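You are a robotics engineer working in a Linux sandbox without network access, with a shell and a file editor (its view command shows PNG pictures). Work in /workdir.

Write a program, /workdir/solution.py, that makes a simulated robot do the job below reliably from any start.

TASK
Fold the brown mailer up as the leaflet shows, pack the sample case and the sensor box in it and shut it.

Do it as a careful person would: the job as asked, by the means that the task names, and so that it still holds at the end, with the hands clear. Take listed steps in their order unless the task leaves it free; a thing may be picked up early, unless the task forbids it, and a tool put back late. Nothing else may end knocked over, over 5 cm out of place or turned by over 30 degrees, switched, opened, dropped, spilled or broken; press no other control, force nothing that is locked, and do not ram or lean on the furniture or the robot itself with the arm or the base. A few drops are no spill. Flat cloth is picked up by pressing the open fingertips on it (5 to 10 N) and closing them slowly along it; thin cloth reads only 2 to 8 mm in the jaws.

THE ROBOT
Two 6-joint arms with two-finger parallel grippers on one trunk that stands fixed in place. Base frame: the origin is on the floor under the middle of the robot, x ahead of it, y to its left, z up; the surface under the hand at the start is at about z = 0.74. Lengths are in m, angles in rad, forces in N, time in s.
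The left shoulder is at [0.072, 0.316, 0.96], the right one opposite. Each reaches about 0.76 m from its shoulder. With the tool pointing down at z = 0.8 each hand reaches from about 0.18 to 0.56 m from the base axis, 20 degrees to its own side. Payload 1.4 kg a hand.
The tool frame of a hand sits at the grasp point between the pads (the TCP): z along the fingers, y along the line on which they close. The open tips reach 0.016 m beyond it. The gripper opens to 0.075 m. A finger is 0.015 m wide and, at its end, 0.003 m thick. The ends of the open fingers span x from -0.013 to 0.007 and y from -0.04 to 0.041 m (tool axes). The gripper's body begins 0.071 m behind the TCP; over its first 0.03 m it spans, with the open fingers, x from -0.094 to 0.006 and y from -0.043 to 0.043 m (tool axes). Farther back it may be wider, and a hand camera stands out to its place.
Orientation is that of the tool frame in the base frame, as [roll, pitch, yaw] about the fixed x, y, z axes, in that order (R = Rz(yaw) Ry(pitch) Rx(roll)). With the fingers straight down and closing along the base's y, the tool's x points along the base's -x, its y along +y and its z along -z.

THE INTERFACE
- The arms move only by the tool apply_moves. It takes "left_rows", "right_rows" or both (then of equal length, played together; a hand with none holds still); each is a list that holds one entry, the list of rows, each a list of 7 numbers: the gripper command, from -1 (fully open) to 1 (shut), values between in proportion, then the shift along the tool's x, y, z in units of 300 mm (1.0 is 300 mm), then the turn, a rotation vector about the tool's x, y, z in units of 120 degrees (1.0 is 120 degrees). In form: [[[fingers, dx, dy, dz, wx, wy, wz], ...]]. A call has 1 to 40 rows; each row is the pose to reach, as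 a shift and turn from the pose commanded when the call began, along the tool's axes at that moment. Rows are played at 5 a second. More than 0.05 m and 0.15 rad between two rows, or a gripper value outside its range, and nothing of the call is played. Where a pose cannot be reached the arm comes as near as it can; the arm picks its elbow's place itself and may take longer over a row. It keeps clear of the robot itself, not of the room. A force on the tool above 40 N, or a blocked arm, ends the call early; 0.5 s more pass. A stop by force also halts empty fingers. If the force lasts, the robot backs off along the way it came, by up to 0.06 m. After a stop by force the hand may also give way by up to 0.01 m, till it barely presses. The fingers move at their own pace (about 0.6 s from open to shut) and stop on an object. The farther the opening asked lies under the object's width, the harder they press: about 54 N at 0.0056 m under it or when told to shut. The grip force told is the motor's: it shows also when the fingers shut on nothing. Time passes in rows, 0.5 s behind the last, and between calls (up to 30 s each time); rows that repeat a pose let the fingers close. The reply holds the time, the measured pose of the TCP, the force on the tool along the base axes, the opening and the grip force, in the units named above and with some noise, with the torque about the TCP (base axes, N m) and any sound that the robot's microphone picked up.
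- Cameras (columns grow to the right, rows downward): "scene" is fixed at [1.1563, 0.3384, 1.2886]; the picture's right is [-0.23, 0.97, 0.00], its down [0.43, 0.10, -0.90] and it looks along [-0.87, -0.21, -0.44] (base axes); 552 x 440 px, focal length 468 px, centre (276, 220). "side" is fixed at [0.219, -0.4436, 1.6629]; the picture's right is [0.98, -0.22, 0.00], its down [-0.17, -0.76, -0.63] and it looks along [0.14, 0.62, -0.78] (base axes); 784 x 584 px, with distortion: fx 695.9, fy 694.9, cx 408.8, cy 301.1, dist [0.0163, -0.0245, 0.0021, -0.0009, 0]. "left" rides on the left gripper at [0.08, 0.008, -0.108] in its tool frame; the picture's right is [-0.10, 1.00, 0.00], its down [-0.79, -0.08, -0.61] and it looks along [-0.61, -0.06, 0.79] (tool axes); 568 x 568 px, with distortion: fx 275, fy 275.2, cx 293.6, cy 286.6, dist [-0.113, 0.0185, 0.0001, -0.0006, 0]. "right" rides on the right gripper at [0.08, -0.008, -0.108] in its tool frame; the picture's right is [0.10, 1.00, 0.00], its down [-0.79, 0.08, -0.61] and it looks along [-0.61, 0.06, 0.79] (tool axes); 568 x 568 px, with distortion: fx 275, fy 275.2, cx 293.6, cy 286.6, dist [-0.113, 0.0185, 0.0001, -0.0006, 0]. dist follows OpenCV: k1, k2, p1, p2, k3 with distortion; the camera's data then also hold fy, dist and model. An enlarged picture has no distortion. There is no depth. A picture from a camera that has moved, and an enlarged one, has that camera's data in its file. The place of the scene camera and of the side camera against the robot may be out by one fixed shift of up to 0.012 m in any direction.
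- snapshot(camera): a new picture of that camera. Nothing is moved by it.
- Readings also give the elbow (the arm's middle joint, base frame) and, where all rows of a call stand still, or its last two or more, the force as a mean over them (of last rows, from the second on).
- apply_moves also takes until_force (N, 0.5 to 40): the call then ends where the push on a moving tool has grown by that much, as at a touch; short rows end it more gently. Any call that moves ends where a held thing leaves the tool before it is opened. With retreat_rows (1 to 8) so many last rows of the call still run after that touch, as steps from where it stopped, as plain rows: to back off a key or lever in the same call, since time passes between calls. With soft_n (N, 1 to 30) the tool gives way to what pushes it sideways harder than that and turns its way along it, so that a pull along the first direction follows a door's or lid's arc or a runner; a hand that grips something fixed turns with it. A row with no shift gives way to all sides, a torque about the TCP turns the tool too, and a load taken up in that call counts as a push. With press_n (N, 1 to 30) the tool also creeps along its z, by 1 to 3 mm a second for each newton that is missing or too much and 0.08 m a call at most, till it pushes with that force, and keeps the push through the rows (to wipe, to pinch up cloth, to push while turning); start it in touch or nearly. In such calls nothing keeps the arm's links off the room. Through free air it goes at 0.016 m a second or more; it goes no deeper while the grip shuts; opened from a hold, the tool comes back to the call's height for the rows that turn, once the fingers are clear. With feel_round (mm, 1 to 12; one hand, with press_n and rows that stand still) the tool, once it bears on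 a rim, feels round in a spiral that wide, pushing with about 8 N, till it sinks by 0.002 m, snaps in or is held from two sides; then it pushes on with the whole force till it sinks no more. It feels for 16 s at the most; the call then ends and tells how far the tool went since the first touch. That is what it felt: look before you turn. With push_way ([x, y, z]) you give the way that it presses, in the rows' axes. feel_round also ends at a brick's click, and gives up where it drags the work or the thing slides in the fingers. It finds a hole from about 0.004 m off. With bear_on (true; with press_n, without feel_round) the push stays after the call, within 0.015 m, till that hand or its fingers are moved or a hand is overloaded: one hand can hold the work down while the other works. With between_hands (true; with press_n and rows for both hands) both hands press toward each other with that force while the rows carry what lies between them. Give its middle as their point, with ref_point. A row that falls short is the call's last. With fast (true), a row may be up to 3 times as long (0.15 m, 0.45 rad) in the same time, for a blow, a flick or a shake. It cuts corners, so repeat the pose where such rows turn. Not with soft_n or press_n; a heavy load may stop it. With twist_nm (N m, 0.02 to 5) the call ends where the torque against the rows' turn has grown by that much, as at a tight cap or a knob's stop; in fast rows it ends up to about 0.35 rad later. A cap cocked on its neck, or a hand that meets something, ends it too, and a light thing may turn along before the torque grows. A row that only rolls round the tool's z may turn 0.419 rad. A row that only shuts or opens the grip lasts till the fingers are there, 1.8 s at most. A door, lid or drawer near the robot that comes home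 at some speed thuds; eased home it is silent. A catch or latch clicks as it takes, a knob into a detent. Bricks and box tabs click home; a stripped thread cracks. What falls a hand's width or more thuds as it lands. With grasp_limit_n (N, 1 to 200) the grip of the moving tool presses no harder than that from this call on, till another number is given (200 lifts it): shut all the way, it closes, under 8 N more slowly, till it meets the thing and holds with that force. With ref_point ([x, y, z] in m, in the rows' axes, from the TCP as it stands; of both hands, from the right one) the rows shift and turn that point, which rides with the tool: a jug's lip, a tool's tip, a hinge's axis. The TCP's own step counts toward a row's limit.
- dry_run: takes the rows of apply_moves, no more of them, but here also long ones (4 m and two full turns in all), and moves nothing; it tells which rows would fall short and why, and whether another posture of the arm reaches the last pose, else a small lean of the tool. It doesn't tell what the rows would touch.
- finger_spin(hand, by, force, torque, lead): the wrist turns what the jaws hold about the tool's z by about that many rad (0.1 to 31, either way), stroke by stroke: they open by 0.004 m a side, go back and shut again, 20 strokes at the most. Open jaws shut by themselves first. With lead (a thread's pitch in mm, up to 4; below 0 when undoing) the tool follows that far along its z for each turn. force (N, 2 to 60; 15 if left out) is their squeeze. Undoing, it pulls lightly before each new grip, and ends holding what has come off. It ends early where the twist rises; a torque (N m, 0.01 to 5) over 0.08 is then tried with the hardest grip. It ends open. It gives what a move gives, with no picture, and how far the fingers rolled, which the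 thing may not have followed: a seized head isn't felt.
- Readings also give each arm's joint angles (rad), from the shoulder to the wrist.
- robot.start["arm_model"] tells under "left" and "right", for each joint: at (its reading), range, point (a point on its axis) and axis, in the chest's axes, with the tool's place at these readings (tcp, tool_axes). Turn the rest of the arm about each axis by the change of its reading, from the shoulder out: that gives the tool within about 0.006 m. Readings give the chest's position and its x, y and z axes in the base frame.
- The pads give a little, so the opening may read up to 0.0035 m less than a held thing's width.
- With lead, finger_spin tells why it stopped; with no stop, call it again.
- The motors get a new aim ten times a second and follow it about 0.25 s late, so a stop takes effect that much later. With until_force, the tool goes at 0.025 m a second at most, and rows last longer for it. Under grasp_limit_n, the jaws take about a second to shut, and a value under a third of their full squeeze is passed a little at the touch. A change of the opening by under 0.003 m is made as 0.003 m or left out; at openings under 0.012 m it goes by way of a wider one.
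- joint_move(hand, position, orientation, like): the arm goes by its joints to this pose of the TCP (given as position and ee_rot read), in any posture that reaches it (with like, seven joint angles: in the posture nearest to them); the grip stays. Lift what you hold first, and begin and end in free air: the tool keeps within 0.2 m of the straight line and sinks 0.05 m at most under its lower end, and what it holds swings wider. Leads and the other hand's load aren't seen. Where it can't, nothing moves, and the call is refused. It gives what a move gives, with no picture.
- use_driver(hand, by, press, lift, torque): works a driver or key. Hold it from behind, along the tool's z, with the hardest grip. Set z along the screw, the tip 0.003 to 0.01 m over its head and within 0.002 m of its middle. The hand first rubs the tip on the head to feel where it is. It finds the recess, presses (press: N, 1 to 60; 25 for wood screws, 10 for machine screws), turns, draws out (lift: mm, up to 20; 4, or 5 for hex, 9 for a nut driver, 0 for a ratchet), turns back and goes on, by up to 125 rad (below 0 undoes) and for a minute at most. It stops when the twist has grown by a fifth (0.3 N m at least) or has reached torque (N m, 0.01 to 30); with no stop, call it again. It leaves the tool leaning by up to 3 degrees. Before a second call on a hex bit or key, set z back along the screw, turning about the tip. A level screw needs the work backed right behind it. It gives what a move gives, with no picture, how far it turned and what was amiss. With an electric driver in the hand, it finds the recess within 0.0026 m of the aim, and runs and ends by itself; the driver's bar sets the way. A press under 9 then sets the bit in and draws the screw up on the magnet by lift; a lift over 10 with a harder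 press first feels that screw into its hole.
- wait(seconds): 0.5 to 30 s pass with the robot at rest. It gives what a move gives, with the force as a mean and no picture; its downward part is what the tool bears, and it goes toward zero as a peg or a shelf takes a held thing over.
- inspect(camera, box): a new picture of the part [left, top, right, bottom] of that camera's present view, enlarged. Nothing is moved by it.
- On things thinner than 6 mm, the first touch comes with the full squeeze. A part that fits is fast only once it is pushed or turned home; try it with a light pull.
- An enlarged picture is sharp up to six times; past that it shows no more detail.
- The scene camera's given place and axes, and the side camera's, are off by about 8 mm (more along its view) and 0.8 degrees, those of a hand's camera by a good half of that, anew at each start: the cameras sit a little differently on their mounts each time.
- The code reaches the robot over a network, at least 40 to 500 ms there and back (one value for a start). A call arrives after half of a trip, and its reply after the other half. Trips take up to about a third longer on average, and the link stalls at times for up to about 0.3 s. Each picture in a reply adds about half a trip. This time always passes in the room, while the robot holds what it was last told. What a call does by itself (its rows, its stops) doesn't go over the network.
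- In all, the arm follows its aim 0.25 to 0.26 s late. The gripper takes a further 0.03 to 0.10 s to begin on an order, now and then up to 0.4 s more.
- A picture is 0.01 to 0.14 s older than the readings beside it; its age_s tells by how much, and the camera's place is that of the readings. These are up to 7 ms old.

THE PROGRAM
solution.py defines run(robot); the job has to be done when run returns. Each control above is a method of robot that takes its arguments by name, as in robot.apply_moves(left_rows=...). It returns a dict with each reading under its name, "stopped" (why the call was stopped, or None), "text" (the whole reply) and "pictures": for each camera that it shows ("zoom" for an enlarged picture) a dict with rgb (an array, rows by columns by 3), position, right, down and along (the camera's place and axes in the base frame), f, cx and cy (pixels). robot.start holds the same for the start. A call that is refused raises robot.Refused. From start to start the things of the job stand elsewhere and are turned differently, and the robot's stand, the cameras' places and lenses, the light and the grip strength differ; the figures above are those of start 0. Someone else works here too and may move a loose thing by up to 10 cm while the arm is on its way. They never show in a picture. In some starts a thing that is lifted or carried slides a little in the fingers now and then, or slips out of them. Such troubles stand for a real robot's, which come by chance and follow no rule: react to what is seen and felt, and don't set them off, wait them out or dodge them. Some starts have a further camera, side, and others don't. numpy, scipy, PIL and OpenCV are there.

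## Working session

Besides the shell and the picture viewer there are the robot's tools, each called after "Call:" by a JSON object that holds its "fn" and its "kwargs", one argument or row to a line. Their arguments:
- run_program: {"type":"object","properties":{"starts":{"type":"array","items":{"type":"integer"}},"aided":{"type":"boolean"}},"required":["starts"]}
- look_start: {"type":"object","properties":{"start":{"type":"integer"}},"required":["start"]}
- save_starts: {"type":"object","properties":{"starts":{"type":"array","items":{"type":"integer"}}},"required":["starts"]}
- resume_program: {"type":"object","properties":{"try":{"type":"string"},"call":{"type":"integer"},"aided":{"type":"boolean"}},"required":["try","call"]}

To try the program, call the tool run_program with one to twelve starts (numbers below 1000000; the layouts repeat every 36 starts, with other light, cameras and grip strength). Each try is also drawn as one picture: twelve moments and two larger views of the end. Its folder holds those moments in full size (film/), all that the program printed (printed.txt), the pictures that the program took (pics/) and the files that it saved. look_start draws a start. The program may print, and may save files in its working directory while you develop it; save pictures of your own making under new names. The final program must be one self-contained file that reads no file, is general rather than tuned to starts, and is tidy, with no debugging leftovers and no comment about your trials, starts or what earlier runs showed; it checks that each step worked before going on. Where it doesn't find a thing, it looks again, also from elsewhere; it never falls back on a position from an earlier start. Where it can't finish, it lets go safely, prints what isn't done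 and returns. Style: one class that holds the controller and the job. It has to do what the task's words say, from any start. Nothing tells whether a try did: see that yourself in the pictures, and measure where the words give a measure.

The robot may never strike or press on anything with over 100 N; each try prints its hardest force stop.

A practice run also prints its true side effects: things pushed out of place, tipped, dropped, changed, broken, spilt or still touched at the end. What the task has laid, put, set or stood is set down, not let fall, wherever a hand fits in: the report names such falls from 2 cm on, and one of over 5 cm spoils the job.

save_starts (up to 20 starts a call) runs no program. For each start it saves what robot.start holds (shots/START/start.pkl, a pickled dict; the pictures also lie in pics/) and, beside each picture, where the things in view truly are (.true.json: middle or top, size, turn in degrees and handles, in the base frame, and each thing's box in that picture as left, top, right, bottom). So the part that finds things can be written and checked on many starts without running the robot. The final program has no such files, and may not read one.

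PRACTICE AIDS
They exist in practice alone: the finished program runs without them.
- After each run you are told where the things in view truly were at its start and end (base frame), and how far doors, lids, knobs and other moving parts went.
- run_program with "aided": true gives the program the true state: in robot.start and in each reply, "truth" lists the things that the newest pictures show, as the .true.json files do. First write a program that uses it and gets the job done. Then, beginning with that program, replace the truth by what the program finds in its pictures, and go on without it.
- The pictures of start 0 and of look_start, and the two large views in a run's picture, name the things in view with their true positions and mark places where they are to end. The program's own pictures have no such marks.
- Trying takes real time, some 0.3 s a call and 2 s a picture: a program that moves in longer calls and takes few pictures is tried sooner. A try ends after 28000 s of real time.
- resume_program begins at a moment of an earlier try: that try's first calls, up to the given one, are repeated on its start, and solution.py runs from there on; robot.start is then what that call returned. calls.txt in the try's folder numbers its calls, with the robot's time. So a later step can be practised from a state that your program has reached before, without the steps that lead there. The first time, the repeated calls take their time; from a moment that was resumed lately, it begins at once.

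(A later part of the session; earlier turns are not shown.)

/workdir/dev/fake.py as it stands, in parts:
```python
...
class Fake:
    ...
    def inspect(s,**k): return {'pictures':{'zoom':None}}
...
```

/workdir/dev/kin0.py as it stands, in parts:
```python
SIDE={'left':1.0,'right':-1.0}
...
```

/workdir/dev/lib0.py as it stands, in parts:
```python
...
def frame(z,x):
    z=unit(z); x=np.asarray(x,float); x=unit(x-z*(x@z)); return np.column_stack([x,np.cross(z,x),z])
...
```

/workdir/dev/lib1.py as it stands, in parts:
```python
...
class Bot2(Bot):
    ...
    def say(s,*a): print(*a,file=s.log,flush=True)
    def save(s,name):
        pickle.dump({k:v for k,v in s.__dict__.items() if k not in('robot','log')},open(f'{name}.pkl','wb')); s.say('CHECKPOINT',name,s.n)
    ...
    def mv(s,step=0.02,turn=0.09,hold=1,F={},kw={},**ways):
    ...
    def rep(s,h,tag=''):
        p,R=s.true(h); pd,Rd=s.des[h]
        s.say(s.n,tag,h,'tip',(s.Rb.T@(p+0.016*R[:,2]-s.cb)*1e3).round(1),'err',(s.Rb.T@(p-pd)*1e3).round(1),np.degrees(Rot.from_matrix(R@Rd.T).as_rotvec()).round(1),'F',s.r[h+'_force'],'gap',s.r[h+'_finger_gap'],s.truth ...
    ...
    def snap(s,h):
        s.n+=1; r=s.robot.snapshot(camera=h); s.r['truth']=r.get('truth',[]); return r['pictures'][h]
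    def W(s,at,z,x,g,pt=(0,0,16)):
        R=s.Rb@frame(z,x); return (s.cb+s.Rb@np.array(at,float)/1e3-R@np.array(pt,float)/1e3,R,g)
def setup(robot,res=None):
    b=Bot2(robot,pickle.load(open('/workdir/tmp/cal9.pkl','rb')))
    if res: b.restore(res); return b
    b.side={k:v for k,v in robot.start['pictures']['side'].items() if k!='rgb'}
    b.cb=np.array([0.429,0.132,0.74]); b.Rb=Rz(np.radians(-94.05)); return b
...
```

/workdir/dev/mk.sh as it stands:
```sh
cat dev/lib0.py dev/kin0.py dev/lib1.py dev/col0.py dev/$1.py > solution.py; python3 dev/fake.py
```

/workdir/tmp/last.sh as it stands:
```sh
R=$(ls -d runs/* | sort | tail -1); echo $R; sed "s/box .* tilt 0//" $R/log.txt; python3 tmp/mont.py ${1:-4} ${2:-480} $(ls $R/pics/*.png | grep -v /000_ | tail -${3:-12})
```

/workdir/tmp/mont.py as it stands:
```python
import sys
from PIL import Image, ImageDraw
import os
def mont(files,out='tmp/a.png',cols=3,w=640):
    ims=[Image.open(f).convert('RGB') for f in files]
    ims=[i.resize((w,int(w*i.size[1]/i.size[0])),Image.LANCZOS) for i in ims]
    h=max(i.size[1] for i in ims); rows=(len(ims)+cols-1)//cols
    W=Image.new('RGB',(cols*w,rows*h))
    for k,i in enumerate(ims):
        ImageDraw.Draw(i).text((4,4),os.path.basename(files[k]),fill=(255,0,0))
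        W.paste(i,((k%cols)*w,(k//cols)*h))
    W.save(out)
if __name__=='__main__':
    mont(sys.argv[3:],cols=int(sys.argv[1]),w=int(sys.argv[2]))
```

Call:
{"fn": "resume_program", "kwargs": {
  "try": "009_start9",
  "call": 6,
  "aided": true
}}

```text
start 9: the program ran to its end; ended at 88 s after 48 calls; force stops 0; side effects: mailer is still touched; picture: runs/010_start9/film.png
truly, at the start (base frame, m): brown mailer middle [0.429, 0.132, 0.741], turned -94.0 degrees; sample case middle [0.54, 0.487, 0.749], turned -173.0 degrees; brown mailer inside top [0.433, 0.132, 0.743], turned -94.0 degrees; sensor box middle [0.63, -0.147, 0.75], turned -137.0 degrees; brown mailer left inner wall middle [0.444, 0.344, 0.741], turned to 0.0 degrees (shut 90.0, open 0.0); brown mailer left front ear middle [0.341, 0.274, 0.741], turned to -0.0 degrees (shut 90.0, open 0.0); brown mailer left wall top middle [0.441, 0.309, 0.741], turned to 0.0 degrees (shut 90.0, open 0.0); brown mailer right inner wall middle [0.414, -0.079, 0.741], turned to 0.0 degrees (shut 90.0, open 0.0); brown mailer left outer wall middle [0.439, 0.273, 0.741], turned to 0.0 degrees (shut 90.0, open 0.0); brown mailer right wall top middle [0.417, -0.044, 0.741], turned to 0.0 degrees (shut 90.0, open 0.0)
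truly, at the end (base frame, m): brown mailer middle [0.443, 0.127, 0.741], turned -87.0 degrees; sample case middle [0.54, 0.487, 0.749], turned -173.0 degrees; brown mailer inside top [0.447, 0.127, 0.743], turned -87.0 degrees; sensor box middle [0.63, -0.147, 0.75], turned -137.0 degrees; brown mailer left outer wall middle [0.435, 0.268, 0.742], turned to 0.0 degrees (shut 90.0, open 0.0); brown mailer left back ear middle [0.533, 0.267, 0.742], turned to 0.0 degrees (shut 90.0, open 0.0); brown mailer left wall top middle [0.433, 0.304, 0.742], turned to -0.0 degrees (shut 90.0, open 0.0); brown mailer right front ear middle [0.352, -0.013, 0.742], turned to -0.0 degrees (shut 90.0, open 0.0); brown mailer front wall middle [0.344, 0.122, 0.742], turned to -0.0 degrees (shut 90.0, open 0.0); brown mailer back wall middle [0.542, 0.133, 0.741], turned to 0.0 degrees (shut 90.0, open 0.0); brown mailer left inner wall middle [0.431, 0.339, 0.742], turned to -0.0 degrees (shut 90.0, open 0.0); brown mailer left front ear middle [0.338, 0.257, 0.741], turned to 0.0 degrees (shut 90.0, open 0.0); brown mailer right outer wall middle [0.45, -0.014, 0.742], turned to -0.0 degrees (shut 90.0, open 0.0); brown mailer left lid wing middle [0.634, 0.259, 0.742], turned to 0.0 degrees (shut 90.0, open 0.0); brown mailer right wall top middle [0.452, -0.049, 0.742], turned to 0.0 degrees (shut 90.0, open 0.0); brown mailer lid middle [0.639, 0.138, 0.741], turned to -0.0 degrees (shut 90.0, open 0.0)
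truly, parts that move: brown mailer left inner wall turns from 90 (shut) to 0 (open) degrees: 0 at the start, 0 to 0 on the way, -0 at the end; brown mailer left front ear turns from 90 (shut) to 0 (open) degrees: -0 at the start, -0 to -0 on the way, 0 at the end; brown mailer left wall top turns from 90 (shut) to 0 (open) degrees: 0 at the start, 0 to 0 on the way, -0 at the end; brown mailer right inner wall turns from 90 (shut) to 0 (open) degrees: 0 at the start, 0 to 0 on the way, -0 at the end; brown mailer left outer wall turns from 90 (shut) to 0 (open) degrees: 0 at the start, 0 to 0 on the way, 0 at the end; brown mailer right wall top turns from 90 (shut) to 0 (open) degrees: 0 at the start, 0 to 0 on the way, 0 at the end; brown mailer left back ear turns from 90 (shut) to 0 (open) degrees: 0 at the start, 0 to 0 on the way, 0 at the end; brown mailer back wall turns from 90 (shut) to 0 (open) degrees: -0 at the start, -0 to -0 on the way, 0 at the end
```

```bash
cd /workdir; sed -i 's/; cat $R\/log.txt/; sed "s\/box .* tilt 0\/\/" $R\/log.txt/' tmp/last.sh; sh tmp/last.sh 3 520
```

```text
runs/010_start9
--- 3 4
8  right tip [ 84.9 -93.9  -1.9] err [-0.1 -1.3  0.1] [ 0.3  0.3 -0. ] F [-6.1, -8.6, 1.5] gap 0.0749  
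9  right tip [ 86.5 -90.1  -0.9] err [1.4 2.6 1.1] [-0.3  0.3  0.3] F [-8.3, -6.7, 1.5] gap 0.0749  
10 5 right tip [ 87.5 -88.9  -0.8] err [ 2.3  3.  -4.3] [-0.4  0.2  0.3] F [-3.1, -1.0, -3.4] gap 0.0749  
11 10 right tip [ 86.1 -77.6   8.5] err [ 1.1 13.  -0.4] [-0.1 -1.7  0.1] F [-0.4, 1.1, -2.8] gap 0.0749  fw=1
13 15 right tip [ 82.9 -72.1  14.1] err [-1.9 17.  -0.2] [ 0.8 -2.7 -0.2] F [-1.5, 0.8, -2.7] gap 0.0749  fw=1
14 25 right tip [ 81.1 -67.9  22.9] err [-3.5 17.5 -1.8] [ 1.2 -3.  -0.1] F [-1.1, -0.5, -3.2] gap 0.0749  fw=1
--- 3 8
16  right tip [ 84.5 -93.3  -1. ] err [-0.4 -0.7  1.1] [ 0.2  0.2 -0. ] F [-7.4, -8.5, 1.2] gap 0.0749  fw=1
17  right tip [ 94.2 -73.2   0.5] err [ 8.9 18.8  2.5] [-1.1 -2.   0.1] F [-9.9, -9.4, 1.3] gap 0.0749  
18 5 right tip [ 95.3 -71.5   1.3] err [10.  19.6 -2.2] [-1.5 -2.4  0. ] F [-3.4, -0.2, -4.3] gap 0.0749  
19 10 right tip [ 81.9 -50.4  13.1] err [-2.5 38.8  4. ] [ 1.4 -6.8 -0.6] F [-0.2, -0.6, -2.8] gap 0.0749  
21 15 right tip [ 77.9 -48.1  18.6] err [-6.4 39.8  4.1] [ 2.2 -7.4 -0.4] F [-1.5, 0.2, -5.0] gap 0.0749  
22 25 right tip [ 78.8 -43.4  29. ] err [-5.5 40.7  4.2] [ 2.1 -7.4 -0.6] F [-1.0, -0.4, -3.4] gap 0.0749  
--- 25 4
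24  right tip [ 84.2 -99.5  13.2] err [-0.8 -3.5  1.4] [-0.2  0.1  0.4] F [-4.6, -7.7, 2.6] gap 0.0749  
25  right tip [ 82.9 -80.   19. ] err [-2.  15.4  6.8] [ 0.6 -2.7 -0.5] F [-3.8, -6.3, 3.2] gap 0.0749  
26 5 right tip [ 84.1 -79.6  20.9] err [-0.8 15.   3.2] [ 0.1 -2.7 -0.4] F [-1.1, -0.6, -4.2] gap 0.0749  
27 10 right tip [ 83.9 -78.6  26.3] err [-1.  15.2  3.2] [ 0.3 -2.7 -0.5] F [-1.4, 0.0, -3.2] gap 0.0749  
29 15 right tip [ 83.4 -77.5  31.5] err [-1.6 15.2  3. ] [ 0.3 -2.8 -0.5] F [-0.8, 1.2, -4.3] gap 0.0749  
30 25 right tip [ 84.4 -74.3  41.2] err [-0.6 14.7  2.4] [ 0.  -2.8 -0.4] F [-1.0, -0.7, -4.1] gap 0.0749  
--- 25 8
32  right tip [ 86.1 -97.   13.8] err [ 1.  -1.1  1.9] [-0.7 -0.7  0.3] F [-5.0, -5.9, 2.8] gap 0.0749  
33  right tip [ 84.6 -62.2  23.7] err [-0.2 32.4 11.1] [ 0.7 -5.8 -1.3] F [-2.7, -4.6, 0.8] gap 0.0749  
34 5 right tip [ 82.8 -59.5  30.7] err [-2.  34.2 12.5] [ 0.9 -6.5 -1.3] F [-0.5, 0.9, -4.0] gap 0.0749  
35 10 right tip [ 84.5 -59.2  34.7] err [-0.4 33.8 11. ] [ 0.6 -6.4 -1.3] F [-0.8, -1.5, -3.7] gap 0.0749  
37 15 right tip [ 84.4 -58.3  40.2] err [-0.5 33.5 11.2] [ 0.7 -6.4 -1.4] F [-0.5, -0.5, -3.1] gap 0.0749  
38 25 right tip [ 82.8 -55.5  50.4] err [-2.  32.5 11.1] [ 0.9 -6.5 -1.3] F [-1.6, -0.2, -4.5] gap 0.0749  
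--- 45 4
40  right tip [  85.6 -109.4   25. ] err [ 0.6 -5.9  2.5] [-0.9 -0.   0.8] F [-4.5, -4.5, 5.4] gap 0.0749  
41  right tip [ 89.3 -91.4  25.9] err [ 4.1 11.9  3.1] [ 0.2 -1.  -1.2] F [-1.5, -3.7, 2.0] gap 0.0749  
42 5 right tip [ 91.9 -90.7  27.7] err [ 6.5 11.9 -0.5] [-0.7 -1.  -1.3] F [-1.1, -1.2, -3.1] gap 0.0749  
43 10 right tip [ 88.2 -90.1  35.4] err [ 3.  11.7  1.7] [-0.4 -1.2 -0.8] F [-0.6, -0.3, -4.1] gap 0.0749  
45 15 right tip [ 87.4 -89.3  40.4] err [ 2.2 11.3  1.3] [-0.1 -1.3 -0.9] F [-0.8, -0.5, -4.0] gap 0.0749  
46 25 right tip [ 86.4 -86.   51.8] err [ 1.2 10.8  2.4] [-0.1 -1.5 -0.9] F [-0.9, -0.2, -1.8] gap 0.0749  
--- 45 8
48  right tip [  86.9 -107.7   24.9] err [ 1.8 -4.3  2.3] [-1.1 -0.7  0.5] F [-3.9, -2.7, 4.3] gap 0.0749  
49  right tip [ 91.3 -82.4  31.5] err [ 5.9 20.4  8.3] [-0.2 -3.5 -1.7] F [-1.2, -2.1, 1.7] gap 0.0749  
50 5 right tip [ 91.9 -81.6  34. ] err [ 6.5 20.5  5.3] [-0.7 -3.4 -1.8] F [-0.8, -0.1, -3.6] gap 0.0749  
51 10 right tip [ 90.1 -80.3  41.5] err [ 4.7 21.   7.3] [-0.4 -3.5 -1.9] F [-0.4, -1.1, -3.9] gap 0.0749  
53 15 right tip [ 88.1 -78.3  48.7] err [ 2.8 21.8  9.1] [ 0.  -3.7 -1.7] F [0.4, 0.2, -4.2] gap 0.0749  
54 25 right tip [ 88.4 -74.2  58.6] err [ 3.1 22.1  8.7] [-0.1 -3.9 -1.8] F [-1.0, -0.4, -3.7] gap 0.0749  
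```

```bash
cd /workdir; cat >> dev/lib1.py <<'E'
def tipzoom(b,h,pt,w=50):
    from numpy.linalg import norm
    m=SIDE[h]; q=np.array([[-0.1*m,1,0],[-0.79,-0.08*m,-0.61],[-0.61,-0.06*m,0.79]])@(np.array(pt)/1e3-[0.08,0.008*m,-0.108]); u=np.array([293.6,286.6])+275*q[:2]/q[2]
    b.n+=1; r=b.robot.inspect(camera=h,box=[int(u[0]-w),int(u[1]-w),int(u[0]+w),int(u[1]+w)]); b.r['truth']=r.get('truth',[])
E
cat > dev/e3.py <<'E'
def run(robot):
    b=setup(robot); W=b.W
    dn=[0,0,-1]; L=[-20,0]; xl=[0,-1,0]; xr=[0,-1,0]
    b.mv(left=[W(L+[150],dn,xl,1),W(L+[20],dn,xl,1)],right=[W([230,0,150],dn,xr,-1)],step=0.03)
    b.mv(left=[W(L+[2],dn,xl,1)],step=0.006)
    b.mv(left=[(None,)],F={'left':[0,0,-18]},hold=3);b.rep('left'); b.save('c1')
    for tilt,f in((5,4),(5,7),(20,7)):
        t=np.radians(tilt); z=[-np.sin(t),0,-np.cos(t)]
        R=frame(z,xr); sy=np.sign(R[0,1]); pt=(0,37.5*sy,16)
        b.say('---',tilt,f)
        b.mv(right=[W([250,0,15],z,xr,-1,pt)],F={'right':[0,0,0]})
        b.mv(right=[W([250,0,-4],z,xr,-1,pt),W([242,0,-4],z,xr,-1,pt)],step=0.003); b.rep('right')
        b.mv(right=[(None,)],F={'right':b.Rb@[-f,0,-2]},hold=3); b.rep('right');tipzoom(b,'right',pt); b.snap('right')
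        for k,hh in enumerate((-2,0,2,4,6,10,16)):
            b.mv(right=[W([242,0,hh],z,xr,-1,pt)],step=0.002,F={'right':b.Rb@[-f,0,0]}); b.rep('right',hh)
            if k in(2,5): tipzoom(b,'right',pt); b.snap('right')
E
sh dev/mk.sh e3
```

```text
ok
```

Call:
{"fn": "run_program", "kwargs": {
  "starts": [9],
  "aided": true
}}

```text
start 9: the program ran to its end; ended at 59 s after 51 calls; force stops 0; side effects: mailer is still touched; mailer right inner is still touched; picture: runs/011_start9/film.png
truly, at the start (base frame, m): brown mailer middle [0.429, 0.132, 0.741], turned -94.0 degrees; sample case middle [0.54, 0.487, 0.749], turned -173.0 degrees; brown mailer inside top [0.433, 0.132, 0.743], turned -94.0 degrees; sensor box middle [0.63, -0.147, 0.75], turned -137.0 degrees; brown mailer left inner wall middle [0.444, 0.344, 0.741], turned to 0.0 degrees (shut 90.0, open 0.0); brown mailer left front ear middle [0.341, 0.274, 0.741], turned to -0.0 degrees (shut 90.0, open 0.0); brown mailer left wall top middle [0.441, 0.309, 0.741], turned to 0.0 degrees (shut 90.0, open 0.0); brown mailer right inner wall middle [0.414, -0.079, 0.741], turned to 0.0 degrees (shut 90.0, open 0.0); brown mailer left outer wall middle [0.439, 0.273, 0.741], turned to 0.0 degrees (shut 90.0, open 0.0); brown mailer right wall top middle [0.417, -0.044, 0.741], turned to 0.0 degrees (shut 90.0, open 0.0)
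truly, at the end (base frame, m): brown mailer middle [0.429, 0.133, 0.741], turned -94.0 degrees; sample case middle [0.54, 0.487, 0.749], turned -173.0 degrees; brown mailer inside top [0.433, 0.132, 0.743], turned -94.0 degrees; sensor box middle [0.63, -0.147, 0.75], turned -137.0 degrees; brown mailer right inner wall middle [0.414, -0.078, 0.754], turned to 3.2 degrees (shut 90.0, open 0.0); brown mailer right wall top middle [0.417, -0.044, 0.747], turned to 3.6 degrees (shut 90.0, open 0.0); brown mailer right outer wall middle [0.419, -0.008, 0.744], turned to 4.4 degrees (shut 90.0, open 0.0); brown mailer front wall middle [0.33, 0.14, 0.741], turned to 0.0 degrees (shut 90.0, open 0.0); brown mailer back wall middle [0.528, 0.126, 0.741], turned to 0.0 degrees (shut 90.0, open 0.0); brown mailer left outer wall middle [0.439, 0.273, 0.741], turned to 0.0 degrees (shut 90.0, open 0.0); brown mailer right front ear middle [0.322, 0.005, 0.742], turned to 0.0 degrees (shut 90.0, open 0.0); brown mailer right back ear middle [0.517, -0.009, 0.741], turned to 0.0 degrees (shut 90.0, open 0.0); brown mailer left back ear middle [0.536, 0.26, 0.741], turned to 0.0 degrees (shut 90.0, open 0.0); brown mailer left front ear middle [0.341, 0.274, 0.741], turned to 0.0 degrees (shut 90.0, open 0.0); brown mailer left wall top middle [0.441, 0.309, 0.741], turned to -0.0 degrees (shut 90.0, open 0.0); brown mailer left inner wall middle [0.444, 0.344, 0.741], turned to -0.0 degrees (shut 90.0, open 0.0)
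truly, parts that move: brown mailer left inner wall turns from 90 (shut) to 0 (open) degrees: 0 at the start, 0 to 0 on the way, -0 at the end; brown mailer left front ear turns from 90 (shut) to 0 (open) degrees: -0 at the start, -0 to -0 on the way, 0 at the end; brown mailer left wall top turns from 90 (shut) to 0 (open) degrees: 0 at the start, 0 to 0 on the way, -0 at the end; brown mailer right inner wall turns from 90 (shut) to 0 (open) degrees: 0 at the start, 0 to 3.5 on the way, 3.2 at the end; brown mailer left outer wall turns from 90 (shut) to 0 (open) degrees: 0 at the start, 0 to 0 on the way, 0 at the end; brown mailer right wall top turns from 90 (shut) to 0 (open) degrees: 0 at the start, 0 to 3.9 on the way, 3.6 at the end; brown mailer front wall turns from 90 (shut) to 0 (open) degrees: 0 at the start, 0 to 0 on the way, 0 at the end; brown mailer back wall turns from 90 (shut) to 0 (open) degrees: -0 at the start, -0 to -0 on the way, 0 at the end
```

```bash
cd /workdir; sh tmp/last.sh 6 320 18
```

```text
runs/011_start9
3  left tip [-18.7  -1.5  -1.6] err [ 1.4 -1.4 -3.6] [0.2 0.1 0. ] F [1.6, -1.1, 20.0] gap 0.0  
CHECKPOINT c1 3
--- 5 4
5  right tip [206.   -1.2  -0.7] err [ 1.3 -1.1  0.1] [-0.2  0.3 -0.1] F [-7.9, -5.2, 1.9] gap 0.0749  
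6  right tip [201.8  -1.4  -0. ] err [-2.7 -1.3  0.7] [ 0.4  0.5 -0.4] F [-6.7, -6.8, 3.5] gap 0.0749  
9 -2 right tip [202.2  -1.3  -0.3] err [-2.4 -1.2 -1.6] [ 0.2  0.5 -0.4] F [-1.1, -4.9, -1.5] gap 0.0749  
10 0 right tip [202.1  -1.3   1.7] err [-2.5 -1.2 -1.6] [ 0.2  0.6 -0.4] F [0.5, -3.6, -3.6] gap 0.0749  row=1
11 2 right tip [201.9  -1.    2.5] err [-2.7 -0.8 -2.8] [ 0.2  0.5 -0.4] F [1.7, -3.3, -4.4] gap 0.0749  row=1
14 4 right tip [201.7  -0.7   6.6] err [-2.8 -0.6 -0.6] [ 0.3  0.4 -0.4] F [3.8, -1.0, -3.0] gap 0.0749  row=2 rwt=1
15 6 right tip [201.8  -0.9   7.9] err [-2.8 -0.7 -1.4] [ 0.3  0.4 -0.4] F [3.3, -1.7, -3.9] gap 0.0749  riw=1 row=2 rwt=1
16 10 right tip [201.4  -1.   11.7] err [-3.1 -0.9 -1.5] [ 0.5  0.4 -0.4] F [1.9, -3.1, -3.7] gap 0.0749  riw=1 row=3 rwt=2
19 16 right tip [201.3  -1.5  16. ] err [-3.2 -1.4 -3.3] [ 0.6  0.4 -0.4] F [0.4, -2.4, -4.3] gap 0.0749  riw=2 row=4 rwt=2
--- 5 7
21  right tip [202.7  -1.3   1.3] err [-1.6 -1.2  2. ] [1.1 0.5 0. ] F [-7.4, -4.6, 0.7] gap 0.0749  riw=1 rwt=1
22  right tip [200.9  -1.8  -0.1] err [-3.5 -1.6  0.6] [ 1.   0.6 -0.3] F [-4.7, -9.6, 3.6] gap 0.0749  riw=1 rwt=1
25 -2 right tip [200.3  -1.    0.8] err [-4.  -0.8 -0.5] [ 1.1  0.5 -0.3] F [-0.4, -8.3, -1.5] gap 0.0749  riw=1 rwt=1
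26 0 right tip [200.4  -1.2   0.8] err [-3.9 -1.  -2.5] [ 1.1  0.5 -0.3] F [-1.3, -9.0, -3.8] gap 0.0749  riw=1 rwt=1
27 2 right tip [200.4  -1.1   2. ] err [-4.  -0.9 -3.3] [ 1.   0.6 -0.3] F [-1.4, -8.1, -3.7] gap 0.0749  riw=1 row=1 rwt=1
30 4 right tip [200.1  -0.7   4.5] err [-4.3 -0.5 -2.8] [ 1.1  0.5 -0.3] F [-0.9, -6.5, -4.9] gap 0.0749  riw=1 row=2 rwt=1
31 6 right tip [200.2  -0.8   6.6] err [-4.2 -0.7 -2.7] [ 1.1  0.6 -0.3] F [-0.8, -6.9, -4.2] gap 0.0749  riw=1 row=2 rwt=1
32 10 right tip [199.9  -0.5  11.2] err [-4.4 -0.3 -2.1] [ 1.1  0.4 -0.3] F [0.0, -5.9, -4.7] gap 0.0749  riw=2 row=3 rwt=2
35 16 right tip [198.9  -0.6  16.9] err [-5.4 -0.5 -2.4] [ 1.2  0.3 -0.2] F [-0.5, -6.4, -3.8] gap 0.0749  riw=4 row=4 rwt=4
--- 20 7
37  right tip [212.8  -0.8   9. ] err [ 5.9 -0.7  0.2] [-0.7  0.5 -0.4] F [-7.5, -4.4, 2.2] gap 0.0749  riw=1 rwt=1
38  right tip [202.7  -1.1  10. ] err [-4.  -1.   1.2] [ 0.2  0.2 -0.1] F [-6.8, -8.9, 4.4] gap 0.0749  riw=1 rwt=1
41 -2 right tip [202.4  -0.5  10.2] err [-4.3 -0.5 -0.7] [ 0.2  0.1 -0.1] F [-3.4, -7.4, -2.7] gap 0.0749  riw=1 rwt=1
42 0 right tip [202.4  -0.6  10.9] err [-4.3 -0.6 -1.9] [ 0.2  0.1 -0.1] F [-0.3, -6.7, -4.6] gap 0.0749  riw=1 rwt=1
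43 2 right tip [202.2  -0.1  13.3] err [-4.5 -0.1 -1.5] [ 0.3  0.  -0.1] F [-1.4, -6.0, -4.2] gap 0.0749  riw=1 row=1 rwt=1
46 4 right tip [202.3  -0.4  14.9] err [-4.4 -0.4 -2. ] [ 0.2  0.1 -0.1] F [-0.4, -6.2, -3.8] gap 0.0749  riw=1 row=2 rwt=1
47 6 right tip [202.4  -0.7  16.7] err [-4.3 -0.6 -2.2] [ 0.2  0.2 -0.1] F [-0.7, -6.4, -4.9] gap 0.0749  riw=1 row=2 rwt=1
48 10 right tip [201.8   0.3  21.4] err [-4.9  0.3 -1.4] [ 0.3  0.1 -0.2] F [-1.7, -5.6, -3.8] gap 0.0749  riw=2 row=3 rwt=2
51 16 right tip [201.6  -0.3  27.3] err [-5.  -0.3 -1.6] [ 0.4  0.1 -0.2] F [-1.1, -5.7, -4.2] gap 0.0749  riw=3 row=4 rwt=4
```

View /workdir/tmp/a.png

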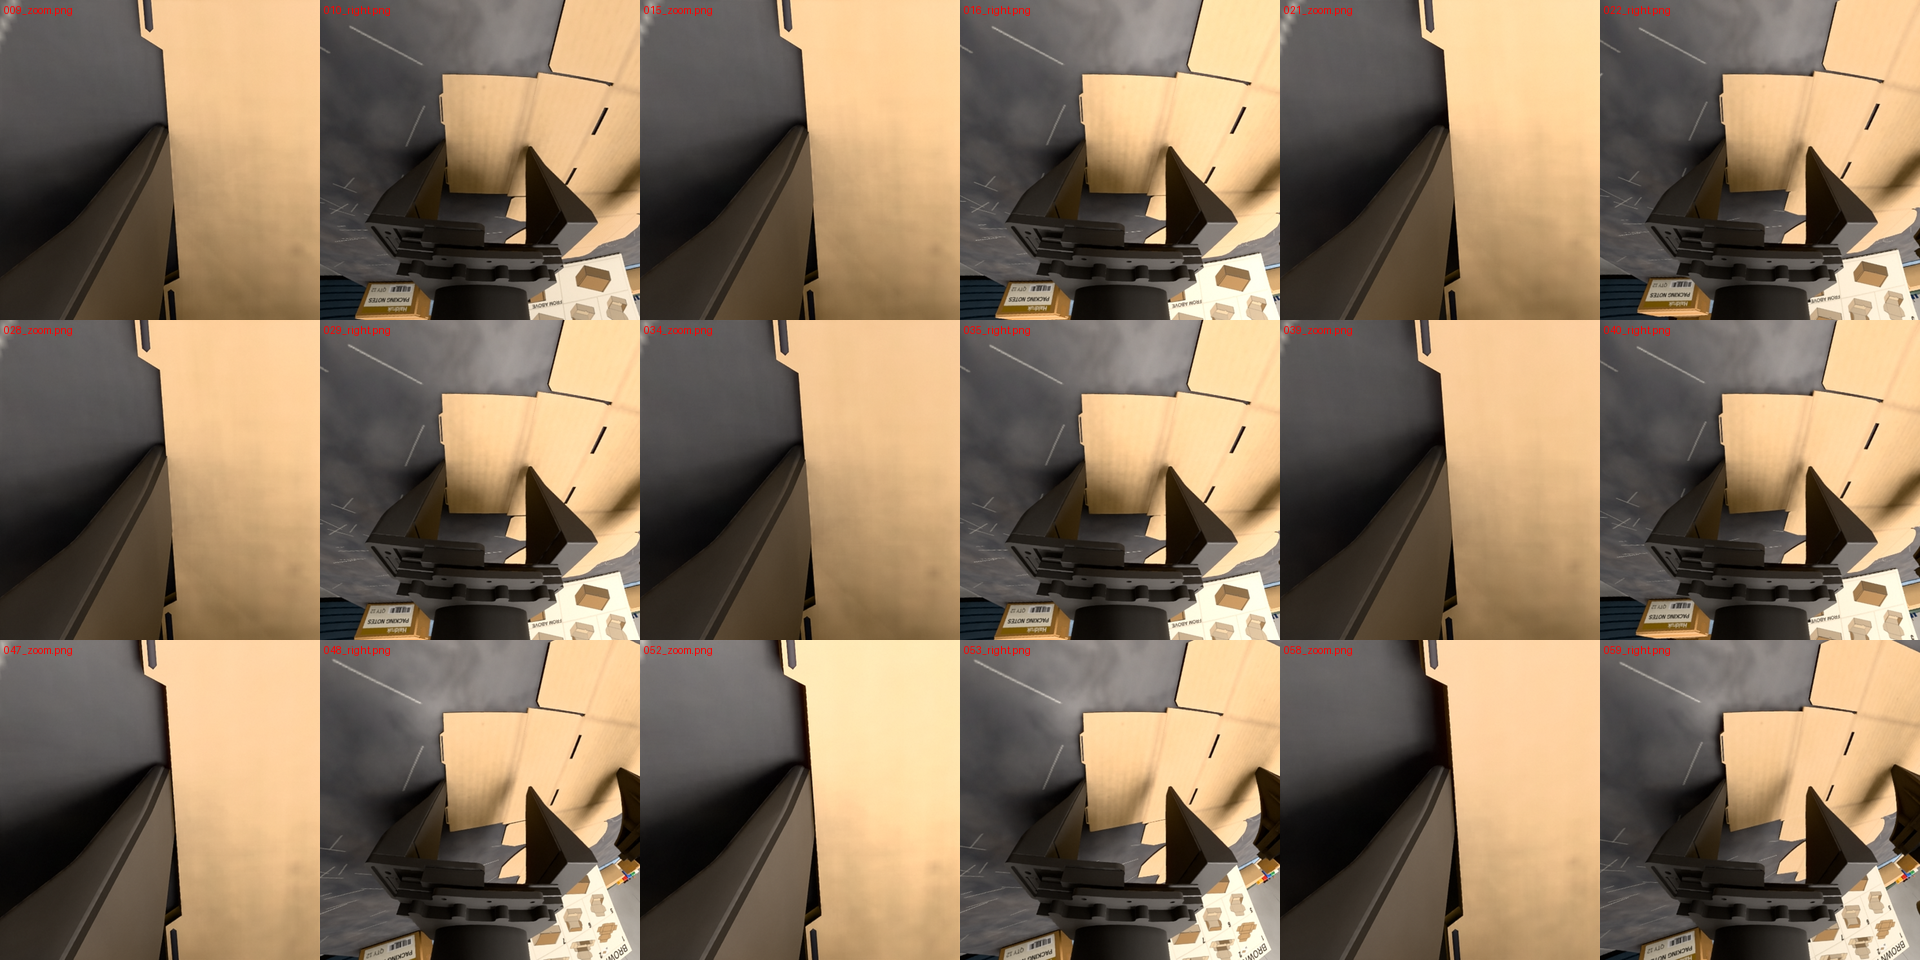

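```bash
cd /workdir; ls; ls dev tmp runs; wc -l dev/*.py; cat dev/lib0.py
```

```text
dev
pics
runs
shots
solution.py
start0
tmp
dev:
col0.py
e1.py
e2.py
e3.py
e4.py
fake.py
flat0.py
kin0.py
lib0.py
lib1.py
mk.sh
util.py

runs:
003_start0
004_start9
005_start14
005_start30
005_start9
006_start9
007_start9
008_start9
009_start9
010_start9
011_start9

tmp:
a.png
c.py
c2.py
c3.py
c4.py
c5.py
cal.pkl
cal9.pkl
d.py
fake
g.py
geo.py
kin.py
last.sh
mont.py
rect.py
side0.png
side1.png
side2.png
sph.py
sum.py
t.py
   13 dev/col0.py
   22 dev/e1.py
   35 dev/e2.py
   16 dev/e3.py
   16 dev/e4.py
   22 dev/fake.py
   35 dev/flat0.py
   31 dev/kin0.py
   47 dev/lib0.py
   79 dev/lib1.py
   12 dev/util.py
  328 total
import numpy as np, cv2, time, pickle, os
from scipy.spatial.transform import Rotation as Rot
np.set_printoptions(precision=4,suppress=True,linewidth=200)
def unit(v):
    v=np.asarray(v,float); return v/np.linalg.norm(v)
def rv(v): return Rot.from_rotvec(v).as_matrix()
def Rz(a): return rv([0,0,a])
def frame(z,x):
    z=unit(z); x=np.asarray(x,float); x=unit(x-z*(x@z)); return np.column_stack([x,np.cross(z,x),z])
DOWN=frame([0,0,-1],[-1,0,0])
class Bot:
    def __init__(s,robot):
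        s.robot=robot; s.r=robot.start
        s.cmd={h:s.read(h) for h in('left','right')}
        s.grip={h:1-2*s.r[h+'_finger_gap']/0.075 for h in('left','right')}
    def read(s,h):
        return np.array(s.r[h+'_position']),Rot.from_euler('xyz',s.r[h+'_ee_rot']).as_matrix()
    def play(s,paths,**kw):
        n=max(len(p) for p in paths.values())
        for i in range(0,n,40):
            args={}
            last={}
            for h,P in paths.items():
                P=(P+[P[-1]]*(n-len(P)))[i:i+40]
                p0,R0=s.cmd[h]
                args[h+'_rows']=[[[float(np.clip(g,-1,1))]+list(map(float,R0.T@(p-p0)/0.3))+list(map(float,Rot.from_matrix(R0.T@R).as_rotvec()/np.radians(120))) for p,R,g in P]]
                last[h]=P[-1]
            t=time.time()
            s.r=s.robot.apply_moves(**args,**kw)
            s.dt=time.time()-t
            for h,(p,R,g) in last.items(): s.cmd[h]=(p,R); s.grip[h]=g
            if s.r['stopped']: print('STOP',s.r['text']); break
        return s.r
    def path(s,h,way,step=0.03,turn=0.12,hold=1):
        p,R=s.cmd[h]; g=s.grip[h]; out=[]
        for w in way:
            p1=np.asarray(w[0],float) if w[0] is not None else p; R1=w[1] if len(w)>1 and w[1] is not None else R; g=w[2] if len(w)>2 else g
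            d=Rot.from_matrix(R.T@R1).as_rotvec()
            n=max(1,int(np.ceil(max(np.linalg.norm(p1-p)/step,np.linalg.norm(d)/turn))))
            for k in range(1,n+1): out.append((p+(p1-p)*k/n,R@rv(d*k/n),g))
            p,R=p1,R1
        return out+[out[-1]]*hold
    def go(s,step=0.03,turn=0.12,hold=1,kw={},**ways):
        return s.play({h:s.path(h,w,step,turn,hold) for h,w in ways.items()},**kw)
    def show(s,h,tag=''):
        p,R=s.read(h); pc,Rc=s.cmd[h]
        print(tag,h,'t',s.r['clock'],'p',p,'err',((p-pc)*1000).round(1),'rot',np.degrees(Rot.from_matrix(R@Rc.T).as_rotvec()).round(1),'F',s.r[h+'_force'],'gap',s.r[h+'_finger_gap'],'q',s.r[h+'_joint angles'],'dt %.1f'%s.dt)
```

```bash
cd /workdir; cat dev/kin0.py dev/lib1.py
```

```text
SIDE={'left':1.0,'right':-1.0}
CHEST=0.96
QLO=np.array([-2.583,-1.536,0.035,-1.536,0.035,-2.059]); QHI=np.array([3.019,2.059,3.054,1.536,3.107,2.059])
Q0=np.array([0,0,np.pi/2,0,np.pi/2,0])
def chain(h):
    m=SIDE[h]
    P=np.array([[0.06,0,0],[0.08,0,0],[0.08,0,0.264],[0.325,0,0.324],[0.399,0,0.324],[0.399,0,0.324]])+[0,0.3*m,CHEST]
    A=np.array([[0,0,-m],[0,1,0],[0,1,0],[0,1,0],[0,0,m],[-m,0,0]],float)
    return P,A,np.array([0.5653,0.3*m,CHEST+0.28]),np.array([[0,0,1.],[0,1,0],[-1,0,0]])
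def fk(h,q,full=False):
    P,A,tcp,T=chain(h); R=np.eye(3); t=np.zeros(3); ps=[];ax=[]
    for i in range(6):
        ps.append(R@P[i]+t); ax.append(R@A[i])
        r=rv(A[i]*(q[i]-Q0[i])); t=t+R@(P[i]-r@P[i]); R=R@r
    if full: return R@tcp+t,R@T,np.array(ps),np.array(ax)
    return R@tcp+t,R@T
def ik(h,p,R):
    m=SIDE[h]; w=np.asarray(p)-0.1663*R[:,2]-0.044*R[:,0]-[0.06,0.3*m,CHEST]
    a=np.arctan2(w[1],w[0]); L=Rz(-a)@R; z=L[:,2]
    side=np.arcsin(np.clip(z[1],-1,1)); pitch=np.arctan2(-z[2],z[0])
    r=np.hypot(w[0],w[1])-0.02-0.074*np.cos(pitch); v=w[2]+0.074*np.sin(pitch)
    l1,l2=0.264,np.hypot(0.245,0.06); d=np.hypot(r,v)
    c=(l1*l1+d*d-l2*l2)/(2*l1*d)
    if abs(c)>1: return None
    q1=np.arctan2(r,v)-np.arccos(c)
    fore=np.arctan2(-(v-l1*np.cos(q1)),r-l1*np.sin(q1))+np.arctan2(0.06,0.245)
    x=(rv([0,pitch,0])@Rz(side)).T@L[:,0]
    roll=np.arctan2(x[1],-x[2])
    return np.array([-m*a,q1,fore-q1+np.pi/2,pitch-fore,np.pi/2+m*side,-m*roll])
def margin(q): return -9 if q is None else min((q-QLO).min(),(QHI-q).min())
def joints(r,h): return np.delete(np.array(r[h+'_joint angles']),2)
TABLE=0.74
def grav(ps,ax,p,R):
    ms=[(1,(ps[1]+ps[2])/2,1.47),(2,(ps[2]+ps[3])/2,0.98),(3,ps[4],0.46),(4,ps[4],0.35),(5,p-0.10*R[:,2]-0.044*R[:,0],0.6)]
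    return np.array([sum(np.cross(c-ps[i],[0,0,-9.81*m])@ax[i] for k,c,m in ms if k>=i) for i in range(6)])
# off6 sag6 back6 basep3 baser3 len4 camp3 camr3
MEAN=np.r_[np.zeros(6),0,0,0,0.006,0.003,0,np.radians([0.18,0.07,0.04,0.07,0.1,0.1]),0,0,0,0,-0.022,0,np.zeros(10)]
SIG=np.r_[0.015,0.02,0.02,0.035,0.03,0.045,1e-5,0.001,0.001,0.003,0.003,1e-5,[0.001]*6,[0.008]*3,[0.006]*3,[0.0026]*4,[0.003]*3,[0.005]*3]
def true_fk(h,x,q,lag,jac=False):
    p,R,ps,ax=fk(h,q,True); g=grav(ps,ax,p,R)
    p,R,ps,ax=fk(h,q+x[:6]+x[6:12]*g+x[12:18]*lag,True)
    L=np.array([unit(ps[2]-ps[1]),unit(ps[3]-ps[2]),unit(ps[4]-ps[3]),ax[1]])
    W=rv(x[21:24]); p2=W@(p+x[24:28]@L-ps[0])+ps[0]+x[18:21]
    if not jac: return p2,W@R
    J=np.c_[np.cross(ax,p-ps),ax].T
    return p2,W@R,np.c_[J,J*g,J*lag,np.eye(6)[:,:3],np.c_[np.cross(np.eye(3),p-ps[0]),np.eye(3)].T,np.r_[L.T,np.zeros((3,4))]]
FRICTION=np.radians([0.28,1.25,0.85,0.7,0.75,0.68]); KP=np.array([80,80,80,10,10,10.])
class Bot2(Bot):
    def __init__(s,robot,cal):
        Bot.__init__(s,robot); s.cal=cal; s.n=0
        s.q={h:joints(s.r,h) for h in SIDE}; s.dir={h:np.zeros(6) for h in SIDE}; s.F={h:np.zeros(3) for h in SIDE}
        s.des={h:true_fk(h,cal[h],s.q[h],np.zeros(6)) for h in SIDE}; s.log=open('log.txt','w')
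    def say(s,*a): print(*a,file=s.log,flush=True)
    def save(s,name):
        pickle.dump({k:v for k,v in s.__dict__.items() if k not in('robot','log')},open(f'{name}.pkl','wb')); s.say('CHECKPOINT',name,s.n)
    def restore(s,path): s.__dict__.update(pickle.load(open(path,'rb')))
    def true(s,h):
        q=joints(s.r,h); return true_fk(h,s.cal[h],q,np.tanh((q-ik(h,*s.cmd[h]))/0.004))
    def solve(s,h,p,R,lag):
        pa,Ra=p.copy(),R
        for i in range(3):
            q=ik(h,pa,Ra); pt,Rt=true_fk(h,s.cal[h],q,lag); pa=pa+p-pt; Ra=R@Rt.T@Ra
        return ik(h,pa,Ra)
    def mv(s,step=0.02,turn=0.09,hold=1,F={},kw={},**ways):
        paths={}
        for h,way in ways.items():
            keep=s.cmd[h]; s.cmd[h]=s.des[h]; P=s.path(h,way,step,turn,hold); s.cmd[h]=keep; out=[]
            F0=s.F[h]; F1=np.array(F.get(h,F0),float)
            for k,(p,R,g) in enumerate(P):
                q=s.solve(h,p,R,-s.dir[h])
                if margin(q)<0: s.say('LIMIT',h,q)
                s.dir[h]=np.clip(s.dir[h]+(q-s.q[h])/0.004,-1,1); s.q[h]=q
                f=F0+(F1-F0)*min(1,(k+1)/3); pp,RR,ps,ax=fk(h,q,True)
                out.append(fk(h,q+s.dir[h]*FRICTION+np.cross(ax,pp-ps)@f/KP)+(g,))
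            s.des[h]=P[-1][:2]; paths[h]=out; s.F[h]=F1
        n=max(len(p) for p in paths.values()); s.n+=(n+39)//40
        c=min(apart(*[spheres(h,ik(h,*(paths[h][min(k,len(paths[h])-1)][:2] if h in paths else s.cmd[h])),0.0375*(1-(paths[h][min(k,len(paths[h])-1)][2] if h in paths else s.grip[h]))) for h in SIDE],True) for k in range(n))
        if c[0]<0.01: s.say('CLEARANCE',s.n,c)
        r=s.play(paths,**kw)
        for l in r['text'].split('\n'):
            if not l.startswith(('clock','left_','right_','chest','left joints','right joints')): s.say('   >',l)
        return r
    def truth(s):
        T={t['name'].replace('brown mailer ',''):t for t in s.r.get('truth',[])}; m=T.get('brown mailer',{})
        return f"box {m.get('centre')} {m.get('yaw')} tilt {m.get('tilt')} "+' '.join(f"{''.join(w[0] for w in n.split()) if n!='lid' else n}={t['now']:.0f}" for n,t in sorted(T.items()) if 'now' in t and abs(t['now'])>0.5)
    def rep(s,h,tag=''):
        p,R=s.true(h); pd,Rd=s.des[h]
        s.say(s.n,tag,h,'tip',(s.Rb.T@(p+0.016*R[:,2]-s.cb)*1e3).round(1),'err',(s.Rb.T@(p-pd)*1e3).round(1),np.degrees(Rot.from_matrix(R@Rd.T).as_rotvec()).round(1),'F',s.r[h+'_force'],'gap',s.r[h+'_finger_gap'],s.truth())
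    def look(s,centre=None,w=130,cam='side'):
        c=s.side; P=s.cb+s.Rb@(np.zeros(3) if centre is None else np.array(centre)/1e3)
        q=np.array([c['right'],c['down'],c['along']])@(P-c['position']); u=np.array([c['cx'],c['cy']])+c['f']*q[:2]/q[2]
        s.n+=1; r=s.robot.inspect(camera='side',box=[int(u[0]-w),int(u[1]-w*0.75),int(u[0]+w),int(u[1]+w*0.75)]); s.r['truth']=r.get('truth',[])
    def snap(s,h):
        s.n+=1; r=s.robot.snapshot(camera=h); s.r['truth']=r.get('truth',[]); return r['pictures'][h]
    def W(s,at,z,x,g,pt=(0,0,16)):
        R=s.Rb@frame(z,x); return (s.cb+s.Rb@np.array(at,float)/1e3-R@np.array(pt,float)/1e3,R,g)
def setup(robot,res=None):
    b=Bot2(robot,pickle.load(open('/workdir/tmp/cal9.pkl','rb')))
    if res: b.restore(res); return b
    b.side={k:v for k,v in robot.start['pictures']['side'].items() if k!='rgb'}
    b.cb=np.array([0.429,0.132,0.74]); b.Rb=Rz(np.radians(-94.05)); return b
def dry(b,**ways):
    args={}
    for h,way in ways.items():
        p0,R0=b.cmd[h]; args[h+'_rows']=[[[float(g)]+list(map(float,R0.T@(p-p0)/0.3))+list(map(float,Rot.from_matrix(R0.T@R).as_rotvec()/np.radians(120))) for p,R,g in way]]
    b.n+=1; return b.robot.dry_run(**args)
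def tipzoom(b,h,pt,w=50):
    from numpy.linalg import norm
    m=SIDE[h]; q=np.array([[-0.1*m,1,0],[-0.79,-0.08*m,-0.61],[-0.61,-0.06*m,0.79]])@(np.array(pt)/1e3-[0.08,0.008*m,-0.108]); u=np.array([293.6,286.6])+275*q[:2]/q[2]
    b.n+=1; r=b.robot.inspect(camera=h,box=[int(u[0]-w),int(u[1]-w),int(u[0]+w),int(u[1]+w)]); b.r['truth']=r.get('truth',[])
```

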